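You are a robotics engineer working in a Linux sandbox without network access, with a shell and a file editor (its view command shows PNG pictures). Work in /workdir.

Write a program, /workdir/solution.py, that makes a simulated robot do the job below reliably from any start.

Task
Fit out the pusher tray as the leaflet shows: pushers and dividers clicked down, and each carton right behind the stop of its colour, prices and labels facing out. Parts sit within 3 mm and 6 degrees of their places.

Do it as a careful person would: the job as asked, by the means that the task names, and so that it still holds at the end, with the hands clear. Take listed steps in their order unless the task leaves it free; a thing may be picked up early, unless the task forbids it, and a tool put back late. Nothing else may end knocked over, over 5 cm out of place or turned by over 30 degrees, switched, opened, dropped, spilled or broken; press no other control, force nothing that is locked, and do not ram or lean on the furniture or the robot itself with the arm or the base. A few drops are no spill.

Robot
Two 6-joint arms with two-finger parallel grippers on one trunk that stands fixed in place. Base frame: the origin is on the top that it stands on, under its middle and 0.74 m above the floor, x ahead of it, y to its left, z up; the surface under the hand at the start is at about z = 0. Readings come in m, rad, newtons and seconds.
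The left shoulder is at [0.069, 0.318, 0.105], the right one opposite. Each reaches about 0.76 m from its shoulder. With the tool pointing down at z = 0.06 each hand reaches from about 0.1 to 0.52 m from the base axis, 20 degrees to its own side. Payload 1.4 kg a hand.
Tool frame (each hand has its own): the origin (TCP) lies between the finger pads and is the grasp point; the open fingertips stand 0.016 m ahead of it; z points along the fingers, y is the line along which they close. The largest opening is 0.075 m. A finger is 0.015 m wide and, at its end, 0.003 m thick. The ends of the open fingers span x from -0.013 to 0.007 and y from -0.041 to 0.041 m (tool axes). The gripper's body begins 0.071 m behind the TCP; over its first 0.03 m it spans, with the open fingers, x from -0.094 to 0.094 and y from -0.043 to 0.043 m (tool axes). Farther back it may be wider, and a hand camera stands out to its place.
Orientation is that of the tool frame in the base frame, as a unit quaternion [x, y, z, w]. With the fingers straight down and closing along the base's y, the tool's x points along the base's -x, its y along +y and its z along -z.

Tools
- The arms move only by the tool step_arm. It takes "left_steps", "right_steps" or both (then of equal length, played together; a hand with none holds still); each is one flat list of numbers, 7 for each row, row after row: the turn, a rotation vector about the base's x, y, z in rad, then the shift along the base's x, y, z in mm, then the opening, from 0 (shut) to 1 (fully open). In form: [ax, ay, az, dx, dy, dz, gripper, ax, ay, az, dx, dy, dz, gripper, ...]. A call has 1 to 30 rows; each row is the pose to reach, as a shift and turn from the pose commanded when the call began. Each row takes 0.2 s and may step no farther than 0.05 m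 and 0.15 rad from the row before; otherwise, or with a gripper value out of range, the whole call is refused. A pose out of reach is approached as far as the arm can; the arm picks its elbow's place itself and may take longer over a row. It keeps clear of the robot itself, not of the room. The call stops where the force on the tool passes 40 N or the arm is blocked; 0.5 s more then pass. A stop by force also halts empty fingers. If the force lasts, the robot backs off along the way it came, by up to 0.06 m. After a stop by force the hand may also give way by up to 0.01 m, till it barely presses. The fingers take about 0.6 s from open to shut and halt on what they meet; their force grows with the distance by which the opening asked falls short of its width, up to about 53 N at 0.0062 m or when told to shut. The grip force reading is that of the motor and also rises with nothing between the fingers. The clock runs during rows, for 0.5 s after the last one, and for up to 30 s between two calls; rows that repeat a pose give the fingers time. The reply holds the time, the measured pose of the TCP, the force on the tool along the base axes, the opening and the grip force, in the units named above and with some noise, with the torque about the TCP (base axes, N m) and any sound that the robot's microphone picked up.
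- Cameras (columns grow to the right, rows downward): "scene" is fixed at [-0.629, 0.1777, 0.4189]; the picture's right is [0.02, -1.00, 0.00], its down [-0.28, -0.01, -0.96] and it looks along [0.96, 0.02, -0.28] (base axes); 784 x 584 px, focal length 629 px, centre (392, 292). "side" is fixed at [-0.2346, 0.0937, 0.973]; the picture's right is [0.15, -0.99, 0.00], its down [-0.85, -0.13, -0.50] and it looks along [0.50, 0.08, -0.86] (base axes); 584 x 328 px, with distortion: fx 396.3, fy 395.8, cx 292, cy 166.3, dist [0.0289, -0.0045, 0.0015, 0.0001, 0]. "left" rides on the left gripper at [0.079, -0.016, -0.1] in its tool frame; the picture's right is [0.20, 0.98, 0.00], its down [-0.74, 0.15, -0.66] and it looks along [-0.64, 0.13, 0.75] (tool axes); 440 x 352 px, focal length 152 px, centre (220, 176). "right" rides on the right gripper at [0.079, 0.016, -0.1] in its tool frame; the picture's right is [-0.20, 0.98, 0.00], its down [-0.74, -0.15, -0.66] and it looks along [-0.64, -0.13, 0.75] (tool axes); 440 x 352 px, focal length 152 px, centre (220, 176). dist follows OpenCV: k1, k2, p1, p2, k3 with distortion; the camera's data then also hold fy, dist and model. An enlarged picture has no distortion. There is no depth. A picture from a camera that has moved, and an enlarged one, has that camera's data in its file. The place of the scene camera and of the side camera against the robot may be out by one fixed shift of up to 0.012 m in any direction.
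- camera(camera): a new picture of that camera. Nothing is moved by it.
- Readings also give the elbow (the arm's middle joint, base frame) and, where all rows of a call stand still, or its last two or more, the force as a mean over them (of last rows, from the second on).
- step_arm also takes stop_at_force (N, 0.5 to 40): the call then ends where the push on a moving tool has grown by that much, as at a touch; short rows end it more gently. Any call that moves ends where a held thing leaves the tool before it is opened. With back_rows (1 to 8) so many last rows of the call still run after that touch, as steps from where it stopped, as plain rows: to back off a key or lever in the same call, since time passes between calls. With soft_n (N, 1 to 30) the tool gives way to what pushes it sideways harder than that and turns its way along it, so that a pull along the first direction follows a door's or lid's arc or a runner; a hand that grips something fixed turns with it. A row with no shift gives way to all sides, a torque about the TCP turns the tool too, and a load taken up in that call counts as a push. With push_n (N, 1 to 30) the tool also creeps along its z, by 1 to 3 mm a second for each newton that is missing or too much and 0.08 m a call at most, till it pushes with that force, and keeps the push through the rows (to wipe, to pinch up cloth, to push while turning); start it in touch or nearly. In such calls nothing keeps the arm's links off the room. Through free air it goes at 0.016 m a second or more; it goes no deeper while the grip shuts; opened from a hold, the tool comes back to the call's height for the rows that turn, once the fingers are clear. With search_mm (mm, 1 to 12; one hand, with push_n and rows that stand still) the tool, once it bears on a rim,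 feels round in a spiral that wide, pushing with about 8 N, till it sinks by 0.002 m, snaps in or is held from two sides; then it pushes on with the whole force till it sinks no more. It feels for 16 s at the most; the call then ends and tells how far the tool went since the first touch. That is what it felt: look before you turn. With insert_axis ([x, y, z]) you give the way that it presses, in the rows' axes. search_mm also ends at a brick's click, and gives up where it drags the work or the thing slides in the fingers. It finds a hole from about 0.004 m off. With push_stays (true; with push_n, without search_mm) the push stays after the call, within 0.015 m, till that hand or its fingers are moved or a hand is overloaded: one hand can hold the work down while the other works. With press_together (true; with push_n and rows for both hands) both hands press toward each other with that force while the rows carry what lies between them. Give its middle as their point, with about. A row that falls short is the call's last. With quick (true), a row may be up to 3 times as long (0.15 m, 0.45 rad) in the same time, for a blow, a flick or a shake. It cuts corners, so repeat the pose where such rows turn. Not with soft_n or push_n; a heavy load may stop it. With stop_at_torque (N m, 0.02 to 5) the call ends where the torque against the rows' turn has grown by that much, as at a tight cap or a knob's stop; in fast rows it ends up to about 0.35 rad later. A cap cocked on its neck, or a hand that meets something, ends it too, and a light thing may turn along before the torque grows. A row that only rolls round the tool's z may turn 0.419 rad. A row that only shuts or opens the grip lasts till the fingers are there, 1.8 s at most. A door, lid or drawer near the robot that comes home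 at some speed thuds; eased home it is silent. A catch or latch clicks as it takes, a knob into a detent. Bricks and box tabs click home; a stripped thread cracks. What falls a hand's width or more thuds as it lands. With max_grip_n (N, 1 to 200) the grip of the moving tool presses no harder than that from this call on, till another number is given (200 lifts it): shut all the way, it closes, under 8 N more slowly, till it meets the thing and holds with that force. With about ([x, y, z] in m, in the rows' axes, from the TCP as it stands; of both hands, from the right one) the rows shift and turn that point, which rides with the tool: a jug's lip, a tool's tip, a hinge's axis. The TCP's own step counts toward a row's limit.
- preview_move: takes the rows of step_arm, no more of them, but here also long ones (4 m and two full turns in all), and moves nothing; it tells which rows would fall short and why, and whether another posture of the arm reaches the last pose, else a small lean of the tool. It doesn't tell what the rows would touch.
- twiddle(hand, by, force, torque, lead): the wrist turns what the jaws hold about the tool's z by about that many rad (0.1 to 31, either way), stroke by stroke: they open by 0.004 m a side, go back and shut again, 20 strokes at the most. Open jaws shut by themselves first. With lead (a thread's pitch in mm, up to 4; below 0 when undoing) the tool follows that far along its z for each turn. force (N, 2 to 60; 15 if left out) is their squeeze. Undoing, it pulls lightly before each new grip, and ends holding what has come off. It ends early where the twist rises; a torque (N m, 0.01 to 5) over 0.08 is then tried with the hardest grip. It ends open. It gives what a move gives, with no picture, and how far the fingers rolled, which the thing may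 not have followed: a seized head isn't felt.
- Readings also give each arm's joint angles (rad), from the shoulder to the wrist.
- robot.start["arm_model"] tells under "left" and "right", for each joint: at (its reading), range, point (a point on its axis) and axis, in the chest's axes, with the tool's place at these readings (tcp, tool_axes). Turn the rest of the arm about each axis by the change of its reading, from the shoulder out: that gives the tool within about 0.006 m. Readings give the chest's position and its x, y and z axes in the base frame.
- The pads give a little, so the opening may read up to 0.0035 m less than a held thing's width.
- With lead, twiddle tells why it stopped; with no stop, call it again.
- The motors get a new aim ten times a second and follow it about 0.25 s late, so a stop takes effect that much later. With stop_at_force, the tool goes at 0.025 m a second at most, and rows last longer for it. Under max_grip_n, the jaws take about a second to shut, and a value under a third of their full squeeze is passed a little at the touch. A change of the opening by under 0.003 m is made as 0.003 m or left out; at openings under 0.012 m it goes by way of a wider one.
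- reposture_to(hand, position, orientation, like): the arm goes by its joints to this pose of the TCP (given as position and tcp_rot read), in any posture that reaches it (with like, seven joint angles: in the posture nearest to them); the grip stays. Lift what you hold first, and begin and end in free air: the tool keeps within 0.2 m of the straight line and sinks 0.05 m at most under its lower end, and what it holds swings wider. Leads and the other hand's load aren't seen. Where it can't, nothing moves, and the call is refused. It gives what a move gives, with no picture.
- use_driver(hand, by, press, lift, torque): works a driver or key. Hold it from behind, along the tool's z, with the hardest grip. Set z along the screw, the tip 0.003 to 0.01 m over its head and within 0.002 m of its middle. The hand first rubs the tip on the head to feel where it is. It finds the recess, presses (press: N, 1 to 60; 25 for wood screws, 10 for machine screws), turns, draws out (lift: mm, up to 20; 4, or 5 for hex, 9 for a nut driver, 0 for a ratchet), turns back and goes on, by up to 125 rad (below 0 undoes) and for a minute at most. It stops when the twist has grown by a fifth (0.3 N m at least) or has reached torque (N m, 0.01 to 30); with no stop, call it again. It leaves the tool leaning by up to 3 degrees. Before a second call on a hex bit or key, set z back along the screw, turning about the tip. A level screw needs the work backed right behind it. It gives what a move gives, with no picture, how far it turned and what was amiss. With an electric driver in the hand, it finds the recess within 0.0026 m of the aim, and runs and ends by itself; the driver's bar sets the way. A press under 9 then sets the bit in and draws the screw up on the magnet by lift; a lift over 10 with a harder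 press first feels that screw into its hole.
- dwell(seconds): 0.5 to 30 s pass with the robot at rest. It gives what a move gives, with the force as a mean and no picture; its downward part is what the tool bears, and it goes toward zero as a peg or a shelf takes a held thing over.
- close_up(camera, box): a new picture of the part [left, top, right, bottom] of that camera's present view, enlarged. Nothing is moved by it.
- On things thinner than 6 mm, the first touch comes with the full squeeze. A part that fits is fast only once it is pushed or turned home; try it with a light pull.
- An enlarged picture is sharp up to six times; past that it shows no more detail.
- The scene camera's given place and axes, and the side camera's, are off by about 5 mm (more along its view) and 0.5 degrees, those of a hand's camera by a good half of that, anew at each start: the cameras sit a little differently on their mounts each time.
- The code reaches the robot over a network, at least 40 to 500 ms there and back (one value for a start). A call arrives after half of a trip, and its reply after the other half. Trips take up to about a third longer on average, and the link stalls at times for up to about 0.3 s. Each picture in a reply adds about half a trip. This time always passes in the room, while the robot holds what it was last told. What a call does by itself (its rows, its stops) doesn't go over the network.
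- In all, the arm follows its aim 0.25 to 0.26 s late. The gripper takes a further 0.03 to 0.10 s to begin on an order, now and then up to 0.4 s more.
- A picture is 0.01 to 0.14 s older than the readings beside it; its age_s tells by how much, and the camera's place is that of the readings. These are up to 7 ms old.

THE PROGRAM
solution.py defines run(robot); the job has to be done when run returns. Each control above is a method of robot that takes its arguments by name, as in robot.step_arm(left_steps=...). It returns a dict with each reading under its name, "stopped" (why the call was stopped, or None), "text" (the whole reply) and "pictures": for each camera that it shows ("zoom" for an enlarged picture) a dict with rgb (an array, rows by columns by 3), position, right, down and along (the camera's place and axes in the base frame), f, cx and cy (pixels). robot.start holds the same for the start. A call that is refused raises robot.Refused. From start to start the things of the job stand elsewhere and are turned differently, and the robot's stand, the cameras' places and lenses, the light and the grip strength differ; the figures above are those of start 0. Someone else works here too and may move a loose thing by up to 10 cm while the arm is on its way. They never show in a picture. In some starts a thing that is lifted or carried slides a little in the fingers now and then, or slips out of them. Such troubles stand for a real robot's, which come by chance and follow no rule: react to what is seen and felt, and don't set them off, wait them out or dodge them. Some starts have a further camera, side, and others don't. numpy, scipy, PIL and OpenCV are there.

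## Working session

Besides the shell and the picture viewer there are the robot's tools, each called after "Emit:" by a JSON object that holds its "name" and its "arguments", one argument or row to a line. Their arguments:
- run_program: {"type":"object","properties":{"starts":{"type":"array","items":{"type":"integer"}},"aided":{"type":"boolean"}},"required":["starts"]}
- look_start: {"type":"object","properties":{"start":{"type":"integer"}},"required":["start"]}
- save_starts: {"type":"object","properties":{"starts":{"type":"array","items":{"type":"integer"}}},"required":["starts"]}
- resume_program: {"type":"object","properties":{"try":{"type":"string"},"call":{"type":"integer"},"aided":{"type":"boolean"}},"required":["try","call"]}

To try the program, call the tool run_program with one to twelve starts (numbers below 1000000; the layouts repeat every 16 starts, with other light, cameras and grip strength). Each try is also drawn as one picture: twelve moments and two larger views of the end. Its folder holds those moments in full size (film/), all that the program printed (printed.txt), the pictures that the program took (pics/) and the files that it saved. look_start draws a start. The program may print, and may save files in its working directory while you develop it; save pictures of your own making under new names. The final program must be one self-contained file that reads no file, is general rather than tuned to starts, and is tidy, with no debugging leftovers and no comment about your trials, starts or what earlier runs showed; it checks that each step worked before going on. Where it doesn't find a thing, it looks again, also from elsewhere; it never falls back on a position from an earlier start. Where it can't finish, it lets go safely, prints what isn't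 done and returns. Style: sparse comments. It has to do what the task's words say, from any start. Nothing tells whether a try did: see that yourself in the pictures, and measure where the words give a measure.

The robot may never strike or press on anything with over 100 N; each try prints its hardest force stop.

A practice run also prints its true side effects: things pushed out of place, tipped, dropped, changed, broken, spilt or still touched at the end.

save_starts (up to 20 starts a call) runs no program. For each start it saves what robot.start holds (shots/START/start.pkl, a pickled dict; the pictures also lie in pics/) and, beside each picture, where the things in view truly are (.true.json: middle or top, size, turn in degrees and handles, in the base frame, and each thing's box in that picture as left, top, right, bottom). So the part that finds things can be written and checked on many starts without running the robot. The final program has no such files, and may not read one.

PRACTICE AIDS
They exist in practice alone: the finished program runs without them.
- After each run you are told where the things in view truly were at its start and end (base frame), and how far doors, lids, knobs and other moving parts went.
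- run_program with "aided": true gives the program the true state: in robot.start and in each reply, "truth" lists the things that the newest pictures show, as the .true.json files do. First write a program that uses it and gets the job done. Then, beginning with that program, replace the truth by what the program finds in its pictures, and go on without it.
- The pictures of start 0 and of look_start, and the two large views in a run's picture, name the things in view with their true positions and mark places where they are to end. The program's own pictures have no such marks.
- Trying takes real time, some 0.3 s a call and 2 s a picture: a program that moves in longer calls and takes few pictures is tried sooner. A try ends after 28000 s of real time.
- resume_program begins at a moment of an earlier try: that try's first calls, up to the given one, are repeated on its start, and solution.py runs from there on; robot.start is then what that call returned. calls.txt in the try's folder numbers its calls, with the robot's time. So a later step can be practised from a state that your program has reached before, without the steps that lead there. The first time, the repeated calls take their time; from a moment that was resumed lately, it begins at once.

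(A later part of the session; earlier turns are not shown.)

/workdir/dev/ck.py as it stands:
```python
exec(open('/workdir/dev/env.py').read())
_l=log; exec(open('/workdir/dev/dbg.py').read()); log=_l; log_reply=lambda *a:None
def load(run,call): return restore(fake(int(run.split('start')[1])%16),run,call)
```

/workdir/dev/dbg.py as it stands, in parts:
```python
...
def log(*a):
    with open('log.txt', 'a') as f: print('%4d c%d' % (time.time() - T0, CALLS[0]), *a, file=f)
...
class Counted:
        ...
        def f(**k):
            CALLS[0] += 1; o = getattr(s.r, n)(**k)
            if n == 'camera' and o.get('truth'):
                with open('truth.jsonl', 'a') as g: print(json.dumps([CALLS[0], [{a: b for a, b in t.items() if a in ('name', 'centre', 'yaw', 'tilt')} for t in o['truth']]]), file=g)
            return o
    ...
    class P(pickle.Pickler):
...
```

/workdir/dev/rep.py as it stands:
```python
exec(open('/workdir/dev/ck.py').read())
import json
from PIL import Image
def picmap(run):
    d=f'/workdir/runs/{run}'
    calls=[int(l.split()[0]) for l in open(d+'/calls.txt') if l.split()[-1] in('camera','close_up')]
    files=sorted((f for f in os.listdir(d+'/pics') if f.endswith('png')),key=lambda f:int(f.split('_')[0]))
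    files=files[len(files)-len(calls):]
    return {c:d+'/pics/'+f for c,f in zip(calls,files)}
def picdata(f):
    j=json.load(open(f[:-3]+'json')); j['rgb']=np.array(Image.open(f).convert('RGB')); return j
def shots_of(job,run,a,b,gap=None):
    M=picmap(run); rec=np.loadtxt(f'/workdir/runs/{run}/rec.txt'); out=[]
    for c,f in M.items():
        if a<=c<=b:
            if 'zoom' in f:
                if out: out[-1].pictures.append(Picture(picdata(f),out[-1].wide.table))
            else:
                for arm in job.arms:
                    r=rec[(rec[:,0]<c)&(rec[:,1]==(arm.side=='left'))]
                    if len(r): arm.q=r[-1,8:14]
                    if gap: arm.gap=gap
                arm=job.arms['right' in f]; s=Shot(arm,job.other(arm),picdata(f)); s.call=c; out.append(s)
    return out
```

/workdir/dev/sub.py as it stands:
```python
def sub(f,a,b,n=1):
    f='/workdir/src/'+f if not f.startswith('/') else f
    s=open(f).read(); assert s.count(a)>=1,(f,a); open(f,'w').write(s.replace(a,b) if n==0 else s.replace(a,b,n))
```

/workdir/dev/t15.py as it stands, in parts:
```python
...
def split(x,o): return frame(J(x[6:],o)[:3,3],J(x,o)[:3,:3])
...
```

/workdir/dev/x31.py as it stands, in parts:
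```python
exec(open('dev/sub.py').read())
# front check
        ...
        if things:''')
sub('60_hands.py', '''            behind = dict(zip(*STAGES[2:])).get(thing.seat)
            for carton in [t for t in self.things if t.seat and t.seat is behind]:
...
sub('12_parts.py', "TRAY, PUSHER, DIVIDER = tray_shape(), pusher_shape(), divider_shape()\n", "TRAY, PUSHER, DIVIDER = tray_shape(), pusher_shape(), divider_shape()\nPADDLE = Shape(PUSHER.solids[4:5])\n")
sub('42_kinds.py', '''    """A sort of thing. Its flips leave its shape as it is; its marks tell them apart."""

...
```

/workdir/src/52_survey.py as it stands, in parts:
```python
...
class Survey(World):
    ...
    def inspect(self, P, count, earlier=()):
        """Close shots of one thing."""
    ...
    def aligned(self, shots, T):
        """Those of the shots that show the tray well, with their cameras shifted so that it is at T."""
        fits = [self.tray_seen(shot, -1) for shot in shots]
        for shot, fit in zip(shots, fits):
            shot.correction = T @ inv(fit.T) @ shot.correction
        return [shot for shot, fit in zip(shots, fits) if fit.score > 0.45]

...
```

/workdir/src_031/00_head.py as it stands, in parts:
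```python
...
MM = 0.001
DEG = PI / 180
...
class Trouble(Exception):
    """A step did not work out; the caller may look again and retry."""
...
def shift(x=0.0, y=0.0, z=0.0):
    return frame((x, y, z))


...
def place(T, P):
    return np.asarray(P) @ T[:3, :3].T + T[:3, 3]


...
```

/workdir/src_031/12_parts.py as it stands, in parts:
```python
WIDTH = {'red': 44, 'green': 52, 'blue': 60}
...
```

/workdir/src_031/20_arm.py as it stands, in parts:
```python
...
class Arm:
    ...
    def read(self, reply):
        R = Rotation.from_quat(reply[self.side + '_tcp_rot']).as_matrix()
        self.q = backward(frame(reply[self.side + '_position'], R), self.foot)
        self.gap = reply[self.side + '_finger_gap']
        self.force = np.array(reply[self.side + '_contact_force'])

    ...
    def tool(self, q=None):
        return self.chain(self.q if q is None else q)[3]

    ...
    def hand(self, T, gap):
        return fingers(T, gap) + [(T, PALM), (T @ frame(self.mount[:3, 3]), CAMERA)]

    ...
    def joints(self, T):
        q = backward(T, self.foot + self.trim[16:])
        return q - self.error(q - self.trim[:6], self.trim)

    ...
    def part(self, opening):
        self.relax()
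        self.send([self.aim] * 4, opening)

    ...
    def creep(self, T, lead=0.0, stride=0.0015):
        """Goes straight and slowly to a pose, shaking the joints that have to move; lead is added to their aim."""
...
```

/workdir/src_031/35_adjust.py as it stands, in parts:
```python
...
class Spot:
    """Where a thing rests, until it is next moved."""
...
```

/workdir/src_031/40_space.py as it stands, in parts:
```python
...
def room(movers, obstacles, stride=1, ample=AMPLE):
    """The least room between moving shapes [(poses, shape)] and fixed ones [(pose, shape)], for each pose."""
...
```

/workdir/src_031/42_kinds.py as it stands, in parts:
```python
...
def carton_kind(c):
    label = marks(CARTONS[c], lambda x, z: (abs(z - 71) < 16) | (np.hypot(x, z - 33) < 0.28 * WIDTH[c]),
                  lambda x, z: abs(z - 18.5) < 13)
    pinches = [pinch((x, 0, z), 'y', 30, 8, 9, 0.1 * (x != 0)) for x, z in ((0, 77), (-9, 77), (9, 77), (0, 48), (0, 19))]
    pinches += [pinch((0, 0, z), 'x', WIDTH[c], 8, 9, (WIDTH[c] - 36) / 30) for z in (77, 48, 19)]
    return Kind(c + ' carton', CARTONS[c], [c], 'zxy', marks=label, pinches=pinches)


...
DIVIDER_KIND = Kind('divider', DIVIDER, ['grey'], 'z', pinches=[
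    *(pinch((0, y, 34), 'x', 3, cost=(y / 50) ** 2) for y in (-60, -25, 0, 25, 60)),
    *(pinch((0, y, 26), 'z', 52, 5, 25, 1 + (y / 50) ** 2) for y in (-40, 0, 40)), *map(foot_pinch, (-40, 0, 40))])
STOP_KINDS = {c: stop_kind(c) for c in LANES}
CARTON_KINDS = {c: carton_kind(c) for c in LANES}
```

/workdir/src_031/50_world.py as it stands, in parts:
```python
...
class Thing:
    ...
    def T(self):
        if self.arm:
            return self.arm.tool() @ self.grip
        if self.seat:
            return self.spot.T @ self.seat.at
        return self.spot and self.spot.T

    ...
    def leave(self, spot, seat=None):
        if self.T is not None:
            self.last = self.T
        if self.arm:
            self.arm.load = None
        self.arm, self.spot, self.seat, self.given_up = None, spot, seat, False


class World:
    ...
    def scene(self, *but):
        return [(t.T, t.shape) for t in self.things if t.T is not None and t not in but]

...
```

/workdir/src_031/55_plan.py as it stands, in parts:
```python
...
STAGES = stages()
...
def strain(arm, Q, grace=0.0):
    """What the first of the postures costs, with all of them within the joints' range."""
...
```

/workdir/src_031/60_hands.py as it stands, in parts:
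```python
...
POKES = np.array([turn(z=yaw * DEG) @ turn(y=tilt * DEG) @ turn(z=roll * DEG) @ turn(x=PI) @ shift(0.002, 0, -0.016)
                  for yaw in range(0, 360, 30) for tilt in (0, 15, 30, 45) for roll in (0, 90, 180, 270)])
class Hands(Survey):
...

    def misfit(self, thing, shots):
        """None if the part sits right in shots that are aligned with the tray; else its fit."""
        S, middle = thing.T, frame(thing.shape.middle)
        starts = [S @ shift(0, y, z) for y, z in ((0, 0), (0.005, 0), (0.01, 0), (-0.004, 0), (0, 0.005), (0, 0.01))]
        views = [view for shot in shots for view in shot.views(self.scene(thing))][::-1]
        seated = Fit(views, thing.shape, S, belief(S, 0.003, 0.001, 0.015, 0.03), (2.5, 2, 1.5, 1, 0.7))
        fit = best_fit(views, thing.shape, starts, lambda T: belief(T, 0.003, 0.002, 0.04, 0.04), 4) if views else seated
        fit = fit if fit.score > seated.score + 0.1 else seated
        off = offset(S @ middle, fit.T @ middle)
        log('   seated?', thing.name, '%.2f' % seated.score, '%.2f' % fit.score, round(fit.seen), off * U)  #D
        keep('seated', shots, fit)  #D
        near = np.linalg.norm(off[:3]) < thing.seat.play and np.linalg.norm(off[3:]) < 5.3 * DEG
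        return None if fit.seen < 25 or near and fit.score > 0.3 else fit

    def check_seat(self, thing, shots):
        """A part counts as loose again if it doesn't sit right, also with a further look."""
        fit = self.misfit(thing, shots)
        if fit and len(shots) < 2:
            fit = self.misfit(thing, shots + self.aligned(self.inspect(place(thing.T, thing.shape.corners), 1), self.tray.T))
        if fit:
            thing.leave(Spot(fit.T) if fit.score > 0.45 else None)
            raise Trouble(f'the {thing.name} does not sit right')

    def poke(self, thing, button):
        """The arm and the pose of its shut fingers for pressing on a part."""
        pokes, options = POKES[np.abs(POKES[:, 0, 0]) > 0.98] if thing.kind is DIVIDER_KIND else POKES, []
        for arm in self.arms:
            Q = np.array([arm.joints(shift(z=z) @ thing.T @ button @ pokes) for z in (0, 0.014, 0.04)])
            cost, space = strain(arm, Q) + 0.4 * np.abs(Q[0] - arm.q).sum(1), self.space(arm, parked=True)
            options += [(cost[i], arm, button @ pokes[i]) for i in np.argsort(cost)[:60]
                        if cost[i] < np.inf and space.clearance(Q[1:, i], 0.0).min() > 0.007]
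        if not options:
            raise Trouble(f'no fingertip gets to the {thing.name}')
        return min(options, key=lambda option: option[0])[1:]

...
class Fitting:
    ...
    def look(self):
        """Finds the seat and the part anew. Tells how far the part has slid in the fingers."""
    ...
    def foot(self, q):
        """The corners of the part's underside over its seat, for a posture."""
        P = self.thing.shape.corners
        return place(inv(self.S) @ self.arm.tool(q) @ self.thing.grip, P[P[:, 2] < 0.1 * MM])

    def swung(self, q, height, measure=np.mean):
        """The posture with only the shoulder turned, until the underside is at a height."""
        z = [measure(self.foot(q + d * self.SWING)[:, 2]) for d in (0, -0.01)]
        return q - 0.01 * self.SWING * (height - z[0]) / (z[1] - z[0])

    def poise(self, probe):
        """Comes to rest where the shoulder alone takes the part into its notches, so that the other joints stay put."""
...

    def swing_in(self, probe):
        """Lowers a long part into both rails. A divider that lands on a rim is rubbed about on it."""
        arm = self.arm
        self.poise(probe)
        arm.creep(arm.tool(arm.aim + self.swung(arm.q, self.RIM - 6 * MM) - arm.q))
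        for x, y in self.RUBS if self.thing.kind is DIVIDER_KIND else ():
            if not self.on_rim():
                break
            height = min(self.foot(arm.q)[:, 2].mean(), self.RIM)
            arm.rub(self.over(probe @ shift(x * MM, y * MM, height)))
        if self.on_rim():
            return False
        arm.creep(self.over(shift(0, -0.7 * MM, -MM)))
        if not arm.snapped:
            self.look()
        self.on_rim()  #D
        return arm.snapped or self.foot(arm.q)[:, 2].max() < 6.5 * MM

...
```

View /workdir/v.png

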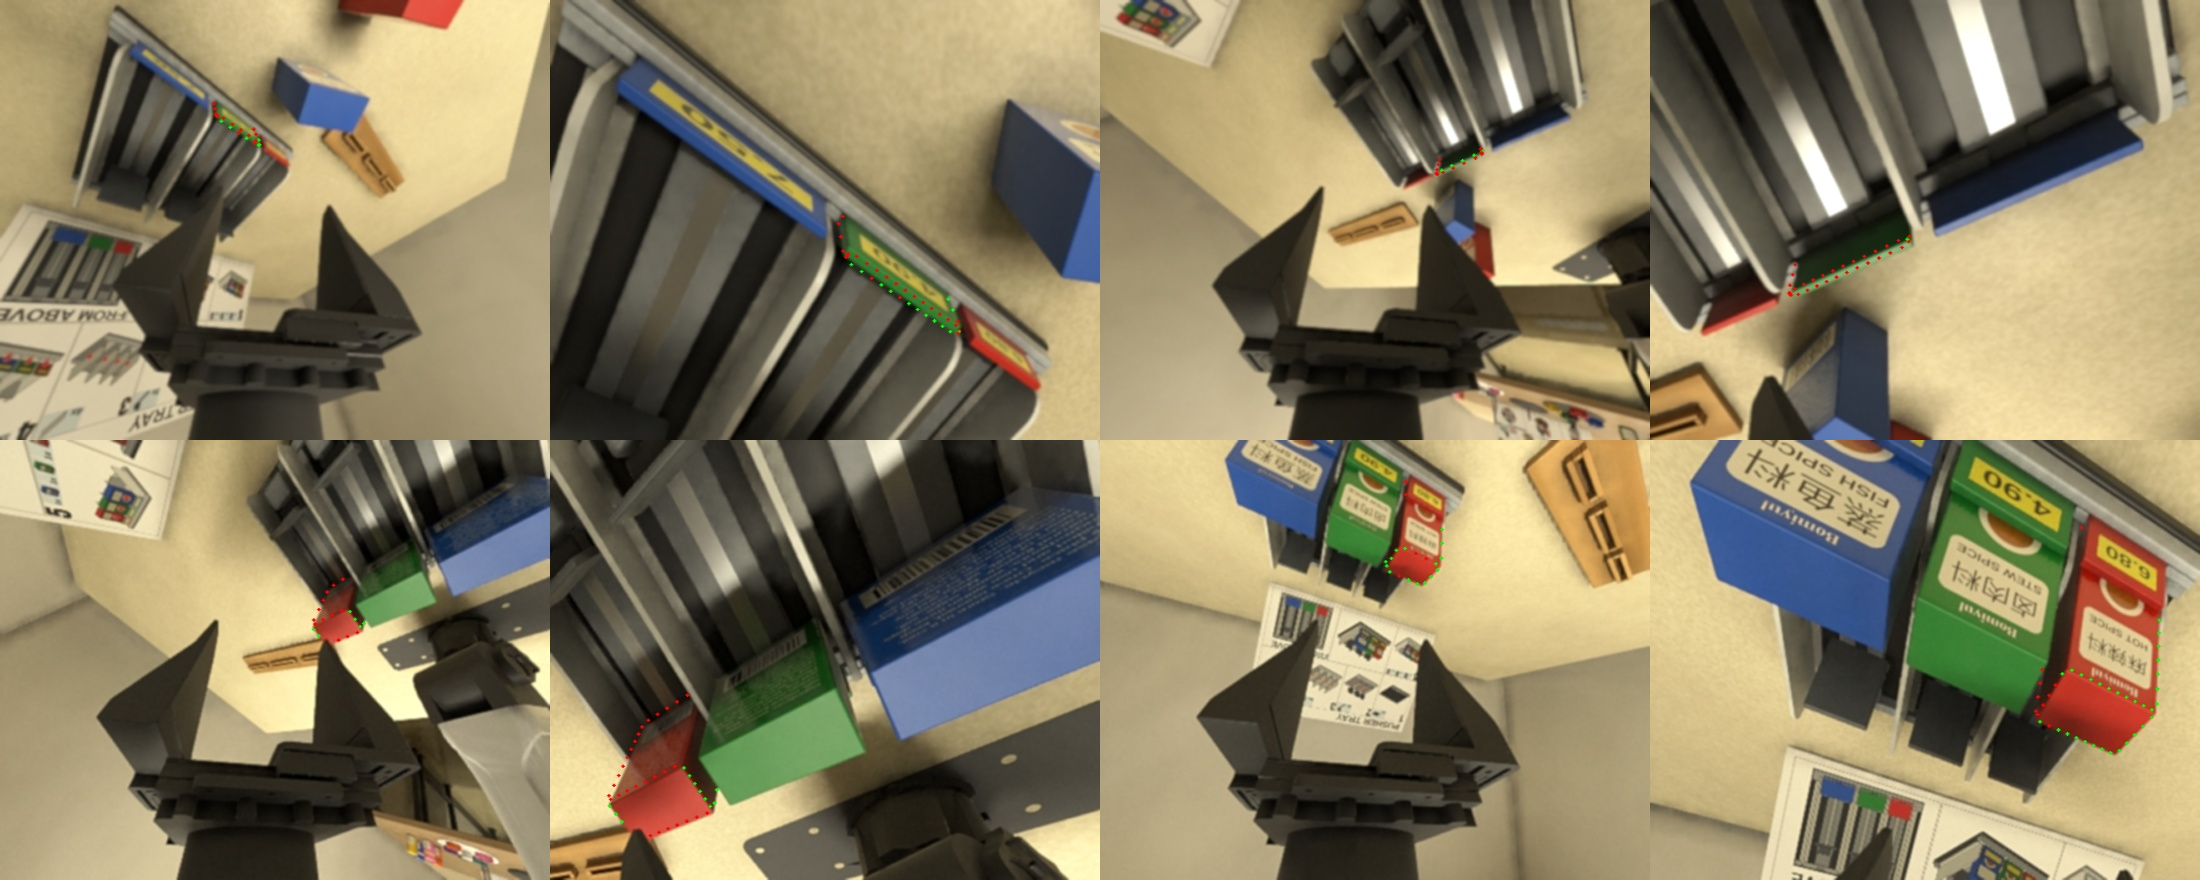

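```bash
cd /workdir; cp -r src src_032; python - <<'E'
exec(open('dev/sub.py').read())
sub('60_hands.py','''    def misfit(self, thing, shots):
        """None if the part sits right in shots that are aligned with the tray; else its fit."""
''','''    def seat_fit(self, thing, shots):
        """Fits a part in shots that are aligned with the tray. Tells also whether it sits right, or None if it is hidden."""
''')
sub('60_hands.py','''        return None if fit.seen < 25 or near and fit.score > 0.3 else fit

    def check_seat(self, thing, shots):
        """A part counts as loose again if it doesn't sit right, also with a further look."""
        fit = self.misfit(thing, shots)
        if fit and len(shots) < 2:
            fit = self.misfit(thing, shots + self.aligned(self.inspect(place(thing.T, thing.shape.corners), 1), self.tray.T))
        if fit:
            thing.leave(Spot(fit.T) if fit.score > 0.45 else None)
            raise Trouble(f'the {thing.name} does not sit right')
''','''        return fit, None if fit.seen < 25 else bool(near and fit.score > 0.3)

    def check_seat(self, thing, shots):
        """A part that doesn't seem to sit right gets further looks, and counts as loose again unless most show it right."""
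        if self.seat_fit(thing, shots)[1] is not False:
            return
        shots = shots + self.aligned(self.inspect(place(thing.T, thing.shape.corners), 3 - len(shots), shots), self.tray.T)
        votes = [self.seat_fit(thing, [shot])[1] for shot in shots]
        if votes.count(True) <= votes.count(False):
            fit = self.seat_fit(thing, shots)[0]
            thing.leave(Spot(fit.T) if fit.score > 0.45 else None)
            raise Trouble(f'the {thing.name} does not sit right')
''')
sub('60_hands.py','''        """The arm and the pose of its shut fingers for pressing on a part."""
        pokes, options = POKES[np.abs(POKES[:, 0, 0]) > 0.98] if thing.kind is DIVIDER_KIND else POKES, []
        for arm in self.arms:
            Q = np.array([arm.joints(shift(z=z) @ thing.T @ button @ pokes) for z in (0, 0.014, 0.04)])
            cost, space = strain(arm, Q) + 0.4 * np.abs(Q[0] - arm.q).sum(1), self.space(arm, parked=True)
''','''        """The arm and the pose of its shut fingers for pressing on a part and on nothing else."""
        pokes, options = POKES[np.abs(POKES[:, 0, 0]) > 0.98] if thing.kind is DIVIDER_KIND else POKES, []
        others = self.scene(thing, self.tray) + [(thing.T, trigger) for _, trigger in thing.kind.triggers]
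        for arm in self.arms:
            Q = np.array([arm.joints(shift(z=z) @ thing.T @ button @ pokes) for z in (0, 0.014, 0.04)])
            clear = room(arm.hand(shift(z=-0.004) @ thing.T @ button @ pokes, 0.0), others)
            cost = strain(arm, Q) + 0.4 * np.abs(Q[0] - arm.q).sum(1) + 6 * (1 - clear / 0.016).clip(0) ** 2
            space = self.space(arm, parked=True)
''')
sub('60_hands.py','''    def swing_in(self, probe):
        """Lowers a long part into both rails. A divider that lands on a rim is rubbed about on it."""
        arm = self.arm
        self.poise(probe)
        arm.creep(arm.tool(arm.aim + self.swung(arm.q, self.RIM - 6 * MM) - arm.q))
''','''    def swing_down(self):
        """Turns the shoulder, which lags, on and on until the part is in the rails or bears on them."""
        arm = self.arm
        step = self.swung(arm.q, self.RIM - 6 * MM) - arm.q
        for _ in range(7):
            arm.creep(arm.tool(arm.aim + step))
            step, heights = 0.5 * DEG * self.SWING, self.foot(arm.q)[:, 2]
            log('   swing %.1f %.1f lag %.2f' % (heights.min() * 1e3, heights.max() * 1e3, (arm.aim - arm.q)[1] / DEG), arm.force)  #D
            if heights.max() < 7.5 * MM or heights.min() < 3.5 * MM or (arm.aim - arm.q) @ self.SWING > 2.4 * DEG:
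                break

    def swing_in(self, probe):
        """Lowers a long part into both rails. A divider that lands on a rim is rubbed about on it."""
        arm = self.arm
        self.poise(probe)
        self.swing_down()
''')
sub('42_kinds.py',"'y', 30, 8, 9, 0.1","'y', 30, 8, 13, 0.1")
sub('42_kinds.py',"'x', WIDTH[c], 8, 9, (WIDTH","'x', WIDTH[c], 8, 13, (WIDTH")
E
grep -n "misfit" src/*.py dev/dbg.py; cat > dev/t92.py <<'E'
exec(open('/workdir/dev/rep.py').read())
for a in sys.argv[1:]:
    run,call=a.split(':'); job=load(run,int(call))
    for t in job.things:
        if t.seat and t.seat.buttons:
            for b in t.seat.buttons[:3]:
                t0=time.time()
                try: arm,P=job.poke(t,b)
                except Trouble as e: print(e); continue
                others=job.scene(t,job.tray)+[(t.T,g) for _,g in t.kind.triggers]
                c=room(arm.hand((shift(z=-.004)@t.T@P)[None],0.0),others)[0]
                print(run,t.name,'%.0f'%(t.seat.at[0,3]*1e3),b[:3,3]*1e3,arm.side,'tilt %.0f'%(np.arccos(-P[2,2])/DEG),'x',P[:3,0]*10,'clear %.1f'%(c*1e3),'%.1fs'%(time.time()-t0))
E
ls runs/032_start112/ck | sort -n | tr '\n' ' '; python dev/t92.py 032_start115:558
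```

```text
0.pkl 159.pkl 172.pkl 190.pkl 205.pkl 218.pkl 230.pkl 244.pkl 264.pkl 279.pkl 292.pkl 303.pkl 315.pkl 340.pkl 355.pkl 367.pkl 401.pkl 413.pkl 444.pkl 457.pkl 491.pkl 503.pkl 536.pkl 548.pkl 581.pkl 593.pkl 627.pkl 639.pkl 673.pkl 692.pkl 737.pkl 749.pkl 799.pkl 811.pkl 856.pkl 032_start115 pusher -8 [  0. -12.  10.] left tilt 0 x [10. -0.  0.] clear 12.0 0.2s
032_start115 pusher -8 [  0. -68.  10.] left tilt 15 x [ 5.  -8.7 -0. ] clear 15.6 0.2s
032_start115 pusher -8 [ 0. 67. 34.] left tilt 15 x [-5.  -8.7  0. ] clear 7.5 0.1s
032_start115 pusher 56 [  0. -12.  10.] left tilt 15 x [-8.7 -5.   0. ] clear 19.0 0.2s
032_start115 pusher 56 [  0. -68.  10.] left tilt 15 x [-8.7 -5.  -0. ] clear 17.0 0.2s
032_start115 pusher 56 [ 0. 67. 34.] right tilt 15 x [ 5.  -8.7  0. ] clear 18.6 0.1s
032_start115 pusher -64 [  0. -12.  10.] left tilt 15 x [ 8.7 -5.  -0. ] clear 18.1 0.2s
032_start115 pusher -64 [  0. -68.  10.] left tilt 15 x [ 5.  -8.7 -0. ] clear 20.8 0.1s
032_start115 pusher -64 [ 0. 67. 34.] left tilt 45 x [ -0. -10.   0.] clear 11.5 0.1s
```

```bash
cd /workdir; python - <<'E'
exec(open('dev/sub.py').read())
sub('60_hands.py','''            cost = strain(arm, Q) + 0.4 * np.abs(Q[0] - arm.q).sum(1) + 6 * (1 - clear / 0.016).clip(0) ** 2
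            space = self.space(arm, parked=True)
''','''            cost = strain(arm, Q) + 0.4 * np.abs(Q[0] - arm.q).sum(1) + 6 * (1 - clear / 0.016).clip(0) ** 2 + 2 * pokes[:, 2, 2]
            space = self.space(arm, parked=True)
''')
E
cat dev/env.py | head -30; python dev/t92.py 032_start112:503 032_start114:$(ls runs/032_start114/ck | sort -n | sed -n 19p | cut -d. -f1) 028_start74:$(ls runs/028_start74/ck | sort -n | tail -1 | cut -d. -f1) | cut -c1-150
```

```text
import glob,os,sys,types
exec(''.join(open(f).read() for f in sorted(glob.glob('/workdir/src/*.py'))))
exec(open('/workdir/dev/util.py').read()); exec(open('/workdir/dev/lay.py').read().split("if __name__")[0])
U=np.array([1e3]*3+[1/DEG]*3)
def log(*a): print(*a)
def log_reply(*a): pass
def fake(s):
    r=types.SimpleNamespace(); r.start=pickle.load(open(f'/workdir/shots/{s}/start.pkl','rb')); return r
def wire(im,pic,C,scene,k=1,col=(255,0,255)):
    for T,sh in scene:
        M=inv(C)@T
        for e in sh.edges:
            X=place(M,e[:6].reshape(2,3))
            if (X[:,2]>.02).all():
                a,b=np.round((pic.pixel(X)*k-.5)*8).astype(int); cv2.line(im,tuple(a),tuple(b),col,1,cv2.LINE_AA,3)
    return im
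def tpose(t):
    T=flat(*t['centre'][:2],t['yaw']*DEG,t['foot_top_z'][0])
    return T@shift(y=.004) if 'tray' in t['name'] else T
RUNS={int(d.split('start')[1]):d for d in sorted(glob.glob('/workdir/runs/01[56]_start*'))}
def shape_of(n):
    for k,s in(('tray',TRAY),('track',PUSHER),('divider',DIVIDER),('red lane',STOPS['red']),('green lane',STOPS['green']),('blue lane',STOPS['blue']),('hot',CARTONS['red']),('stew',CARTONS['green']),('fish',CARTONS['blue'])):
        if k in n: return s
def world(s,trim=True):
    D=pickle.load(open(RUNS[s]+'/data.pkl','rb')); r=fake(s%16); w=World(r); side={a.side:a for a in w.arms}
    for a,t in zip(w.arms,D['trim']):
        a.trim=t*trim; a.mount=None
    for d in D['shots']:
        (k,q,g),(k2,q2,g2)=d['postures']; a,b=side[k],side[k2]
        a.mount=inv(frame(a.foot)@forward(q)[3])@camera_pose(d['raw'][0])
no fingertip gets to the pusher
no fingertip gets to the pusher
032_start112 pusher -8 [ 0. 67. 34.] right tilt 30 x [ 5.  -8.7  0. ] clear 5.3 0.2s
032_start112 pusher 56 [  0. -12.  10.] right tilt 15 x [ 0. 10. -0.] clear 2.2 0.2s
032_start112 pusher 56 [  0. -68.  10.] right tilt 15 x [ -0. -10.   0.] clear 2.2 0.2s
032_start112 pusher 56 [ 0. 67. 34.] right tilt 15 x [ 5.  -8.7  0. ] clear 12.4 0.2s
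no fingertip gets to the pusher
no fingertip gets to the pusher
032_start112 pusher -64 [ 0. 67. 34.] right tilt 45 x [ -0. -10.   0.] clear -0.2 0.1s
no fingertip gets to the divider
no fingertip gets to the divider
no fingertip gets to the divider
no fingertip gets to the divider
no fingertip gets to the divider
no fingertip gets to the divider
no fingertip gets to the divider
no fingertip gets to the divider
no fingertip gets to the divider
032_start114 pusher -8 [  0. -12.  10.] left tilt 30 x [-0.  -8.7 -5. ] clear 8.4 0.2s
032_start114 pusher -8 [  0. -68.  10.] left tilt 15 x [-0.  -9.7 -2.6] clear 11.8 0.2s
032_start114 pusher -8 [ 0. 67. 34.] left tilt 15 x [ -0. -10.   0.] clear 9.9 0.1s
032_start114 pusher 56 [  0. -12.  10.] left tilt 15 x [-8.7 -5.   0. ] clear 18.3 0.2s
032_start114 pusher 56 [  0. -68.  10.] left tilt 15 x [-0.  -9.7 -2.6] clear 14.1 0.2s
032_start114 pusher 56 [ 0. 67. 34.] left tilt 0 x [ -0. -10.   0.] clear 18.5 0.1s
032_start114 pusher -64 [  0. -12.  10.] left tilt 15 x [-0.  -9.7 -2.6] clear 3.8 0.2s
032_start114 pusher -64 [  0. -68.  10.] left tilt 15 x [-0.  -9.7 -2.6] clear 7.8 0.1s
032_start114 pusher -64 [ 0. 67. 34.] left tilt 15 x [ -0. -10.   0.] clear 8.1 0.1s
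032_start114 divider -38 [ 0.  0. 52.] left tilt 15 x [10. -0. -0.] clear 22.2 0.0s
032_start114 divider -38 [  0. -62.  52.] left tilt 15 x [10. -0. -0.] clear 22.2 0.0s
032_start114 divider -38 [ 0. 62. 52.] left tilt 15 x [10. -0. -0.] clear 8.1 0.0s
032_start114 divider 22 [ 0.  0. 52.] left tilt 15 x [10. -0. -0.] clear 25.6 0.0s
032_start114 divider 22 [  0. -62.  52.] left tilt 15 x [10. -0. -0.] clear 25.6 0.0s
032_start114 divider 22 [ 0. 62. 52.] left tilt 0 x [-10.   0.   0.] clear 13.4 0.0s
032_start114 divider -90 [ 0.  0. 52.] left tilt 15 x [10. -0. -0.] clear 30.0 0.0s
032_start114 divider -90 [  0. -62.  52.] left tilt 15 x [10. -0. -0.] clear 30.0 0.0s
032_start114 divider -90 [ 0. 62. 52.] left tilt 15 x [10. -0. -0.] clear 8.7 0.0s
no fingertip gets to the pusher
no fingertip gets to the pusher
028_start74 pusher -64 [ 0. 67. 34.] right tilt 15 x [ 5.  -8.7  0. ] clear 9.3 0.2s
028_start74 pusher -8 [  0. -12.  10.] right tilt 15 x [ 0.   9.7 -2.6] clear 9.2 0.3s
028_start74 pusher -8 [  0. -68.  10.] right tilt 15 x [ 0. 10. -0.] clear 0.6 0.3s
028_start74 pusher -8 [ 0. 67. 34.] right tilt 15 x [-0.  -9.7  2.6] clear 17.2 0.3s
no fingertip gets to the pusher
no fingertip gets to the pusher
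028_start74 pusher 56 [ 0. 67. 34.] right tilt 30 x [-0.  -8.7  5. ] clear 6.9 0.3s
no fingertip gets to the divider
no fingertip gets to the divider
no fingertip gets to the divider
028_start74 divider 22 [ 0.  0. 52.] right tilt 30 x [10. -0.  0.] clear 3.6 0.0s
028_start74 divider 22 [  0. -62.  52.] right tilt 30 x [10. -0.  0.] clear 3.3 0.0s
028_start74 divider 22 [ 0. 62. 52.] right tilt 30 x [10. -0.  0.] clear 14.0 0.0s
no fingertip gets to the divider
no fingertip gets to the divider
no fingertip gets to the divider
```

```bash
cd /workdir; cat > dev/t92.py <<'E'
exec(open('/workdir/dev/rep.py').read())
for run in sys.argv[1:]:
    cks=sorted(int(f[:-4]) for f in os.listdir(f'/workdir/runs/{run}/ck'))
    job=load(run,cks[-1])
    for a in job.arms: a.load=None
    parts=[next((t for t in job.things if t.seat is s),None) for s in STAGES[0]+STAGES[1]]
    if None in parts: continue
    for t in job.things:
        if t.kind in list(STOP_KINDS.values())+list(CARTON_KINDS.values()) and (t.seat or t.arm): t.leave(None)
    for group in (parts[3:],parts[:3]):
        for t in group:
            s=run[4:]+' %s %4.0f'%(t.name,t.seat.at[0,3]*1e3)
            for b in t.seat.buttons[:3]:
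                try: arm,P=job.poke(t,b)
                except Trouble as e: s+=' | none'; continue
                others=job.scene(t,job.tray)+[(t.T,g) for _,g in t.kind.triggers]
                c=room(arm.hand((shift(z=-.004)@t.T@P)[None],0.0),others)[0]
                s+=' | %s t%2.0f c%4.1f'%(arm.side[0],np.arccos(-P[2,2])/DEG,c*1e3)
            print(s)
        for t in group: t.leave(None)
E
python dev/t92.py 032_start112 032_start114 032_start117 032_start121 032_start123 032_start125 032_start129 028_start70 028_start71 028_start72 028_start73 028_start78 028_start79| cut -c1-150
```

```text
start112 divider  -90 | l t15 c30.0 | l t 0 c30.0 | l t15 c 8.7
start112 divider  -38 | l t 0 c22.8 | l t 0 c22.8 | l t15 c 8.1
start112 divider   22 | l t 0 c23.6 | l t 0 c27.6 | l t 0 c13.4
start112 divider   90 | l t 0 c23.6 | l t 0 c30.0 | l t 0 c13.4
start112 pusher  -64 | l t15 c25.0 | l t 0 c30.0 | l t15 c18.5
start112 pusher   -8 | l t15 c19.1 | l t15 c19.1 | l t 0 c12.2
start112 pusher   56 | l t15 c21.7 | l t 0 c22.3 | l t 0 c12.2
start114 divider  -90 | l t15 c30.0 | l t15 c30.0 | l t15 c 8.7
start114 divider  -38 | l t15 c22.2 | l t 0 c22.8 | l t15 c 8.1
start114 divider   22 | l t 0 c23.6 | l t 0 c27.6 | l t15 c 8.1
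start114 divider   90 | l t 0 c23.6 | l t 0 c30.0 | l t 0 c13.4
start114 pusher  -64 | l t15 c25.0 | l t 0 c30.0 | l t15 c18.5
start114 pusher   -8 | l t15 c19.1 | l t 0 c19.1 | l t15 c18.5
start114 pusher   56 | l t15 c21.7 | l t 0 c22.3 | l t 0 c12.2
start117 divider  -90 | l t 0 c22.8 | l t 0 c22.8 | l t 0 c13.4
start117 divider  -38 | l t 0 c23.6 | l t 0 c27.6 | l t 0 c13.4
start117 divider   22 | l t 0 c23.6 | l t 0 c30.0 | l t 0 c13.4
start117 divider   90 | l t 0 c24.4 | l t 0 c30.0 | l t 0 c14.0
start117 pusher  -64 | l t30 c14.1 | l t 0 c20.6 | l t15 c18.6
start117 pusher   -8 | l t15 c21.7 | l t 0 c20.7 | l t15 c18.6
start117 pusher   56 | r t15 c30.0 | r t15 c30.0 | l t15 c18.6
start121 divider  -90 | l t15 c30.0 | l t15 c30.0 | l t15 c 8.7
start121 divider  -38 | l t15 c22.2 | l t 0 c22.8 | l t15 c 8.1
start121 divider   22 | l t 0 c23.6 | l t 0 c27.6 | l t15 c 8.1
start121 divider   90 | l t 0 c23.6 | l t 0 c30.0 | l t 0 c13.4
start121 pusher  -64 | l t15 c25.0 | l t 0 c30.0 | l t15 c10.7
start121 pusher   -8 | l t15 c19.1 | l t 0 c19.1 | l t15 c18.5
start121 pusher   56 | l t15 c21.7 | l t 0 c22.3 | l t 0 c12.2
start123 divider  -90 | l t15 c30.0 | l t 0 c30.0 | l t15 c 8.7
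start123 divider  -38 | l t 0 c22.8 | l t 0 c22.8 | l t 0 c13.4
start123 divider   22 | l t 0 c23.6 | l t 0 c27.6 | l t 0 c13.4
start123 divider   90 | l t 0 c23.6 | l t 0 c30.0 | l t 0 c13.4
start123 pusher  -64 | l t15 c25.0 | l t15 c30.0 | l t15 c18.5
start123 pusher   -8 | l t15 c19.1 | l t15 c19.1 | l t 0 c12.2
start123 pusher   56 | l t15 c21.7 | l t15 c21.7 | l t 0 c12.2
start125 divider  -90 | l t 0 c24.4 | l t 0 c30.0 | l t 0 c13.5
start125 divider  -38 | l t 0 c22.8 | l t 0 c22.8 | l t 0 c13.4
start125 divider   22 | l t 0 c23.6 | l t 0 c27.6 | l t 0 c13.4
start125 divider   90 | l t 0 c23.6 | l t 0 c30.0 | l t 0 c13.4
start125 pusher  -64 | l t15 c25.0 | l t 0 c30.0 | l t15 c18.5
start125 pusher   -8 | l t15 c19.1 | l t 0 c20.6 | l t15 c13.9
start125 pusher   56 | r t30 c30.0 | l t 0 c20.7 | l t15 c17.6
start129 divider  -90 | l t 0 c22.8 | l t 0 c22.8 | l t 0 c13.4
start129 divider  -38 | l t 0 c23.6 | l t 0 c27.6 | l t 0 c13.4
start129 divider   22 | l t 0 c23.6 | l t 0 c30.0 | l t 0 c13.4
start129 divider   90 | l t 0 c24.4 | l t 0 c30.0 | l t 0 c14.0
start129 pusher  -64 | l t15 c19.1 | l t 0 c20.6 | l t 0 c12.2
start129 pusher   -8 | l t15 c21.7 | l t 0 c22.3 | l t 0 c12.2
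start129 pusher   56 | l t15 c20.8 | l t 0 c30.0 | l t 0 c12.7
start70 divider  -90 | l t15 c30.0 | l t 0 c30.0 | l t15 c 8.7
start70 divider  -38 | l t 0 c22.8 | l t 0 c22.8 | l t15 c 8.1
start70 divider   22 | l t 0 c23.6 | l t 0 c27.6 | l t15 c 8.1
start70 divider   90 | l t 0 c23.6 | l t 0 c30.0 | l t15 c 8.1
start70 pusher  -64 | l t15 c25.0 | l t 0 c30.0 | l t15 c10.7
start70 pusher   -8 | l t15 c19.1 | l t 0 c19.1 | l t15 c10.7
start70 pusher   56 | r t15 c30.0 | l t 0 c20.7 | r t30 c19.4
start71 divider  -90 | l t 0 c22.8 | l t 0 c22.8 | l t 0 c13.4
start71 divider  -38 | l t 0 c23.6 | l t 0 c27.6 | l t 0 c13.4
start71 divider   22 | l t 0 c23.6 | l t 0 c30.0 | l t15 c 8.1
start71 divider   90 | l t15 c30.0 | l t15 c30.0 | l t15 c10.0
start71 pusher  -64 | l t15 c19.1 | l t15 c19.1 | l t 0 c12.2
start71 pusher   -8 | l t15 c20.8 | l t 0 c23.1 | l t15 c18.5
start71 pusher   56 | l t15 c20.8 | l t 0 c30.0 | l t15 c18.5
start72 divider  -90 | l t 0 c24.4 | l t 0 c30.0 | l t 0 c13.5
start72 divider  -38 | l t 0 c18.0 | none | l t 0 c13.4
start72 divider   22 | l t 0 c18.0 | none | l t 0 c13.4
start72 divider   90 | l t 0 c18.0 | l t 0 c30.0 | l t 0 c13.4
start72 pusher  -64 | l t15 c14.3 | l t15 c17.8 | l t 0 c13.6
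start72 pusher   -8 | l t15 c 4.1 | none | l t 0 c18.5
start72 pusher   56 | l t30 c14.1 | l t15 c17.8 | l t15 c18.5
start73 divider  -90 | l t15 c30.0 | l t15 c30.0 | l t15 c 8.7
start73 divider  -38 | l t15 c22.2 | l t 0 c22.8 | l t15 c 8.1
start73 divider   22 | l t 0 c23.6 | l t 0 c27.6 | l t15 c 8.1
start73 divider   90 | l t 0 c23.6 | l t 0 c30.0 | l t 0 c13.4
start73 pusher  -64 | l t15 c25.0 | l t 0 c30.0 | l t15 c10.7
start73 pusher   -8 | l t15 c19.1 | l t 0 c19.1 | l t15 c18.5
start73 pusher   56 | l t15 c21.7 | l t 0 c22.3 | l t 0 c12.2
start78 divider  -90 | l t15 c30.0 | l t15 c30.0 | l t30 c 4.3
start78 divider  -38 | l t15 c 4.0 | none | l t15 c 8.1
start78 divider   22 | l t 0 c18.0 | none | l t15 c 8.1
start78 divider   90 | l t 0 c18.0 | l t 0 c 3.4 | l t 0 c14.0
start78 pusher  -64 | l t15 c14.3 | l t30 c16.4 | l t30 c11.5
start78 pusher   -8 | l t15 c 3.8 | none | l t30 c11.5
start78 pusher   56 | l t30 c14.1 | l t15 c17.5 | l t15 c18.5
start79 divider  -90 | l t 0 c22.8 | l t 0 c30.0 | l t 0 c13.4
start79 divider  -38 | l t 0 c23.6 | l t 0 c27.6 | l t 0 c13.4
start79 divider   22 | l t 0 c23.6 | l t 0 c30.0 | l t 0 c13.4
start79 divider   90 | l t 0 c24.4 | l t 0 c30.0 | l t 0 c14.0
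start79 pusher  -64 | l t 0 c12.0 | l t 0 c20.6 | l t15 c18.6
start79 pusher   -8 | l t15 c21.7 | l t 0 c20.7 | l t15 c17.6
start79 pusher   56 | l t15 c25.0 | l t15 c30.0 | l t15 c21.2
```

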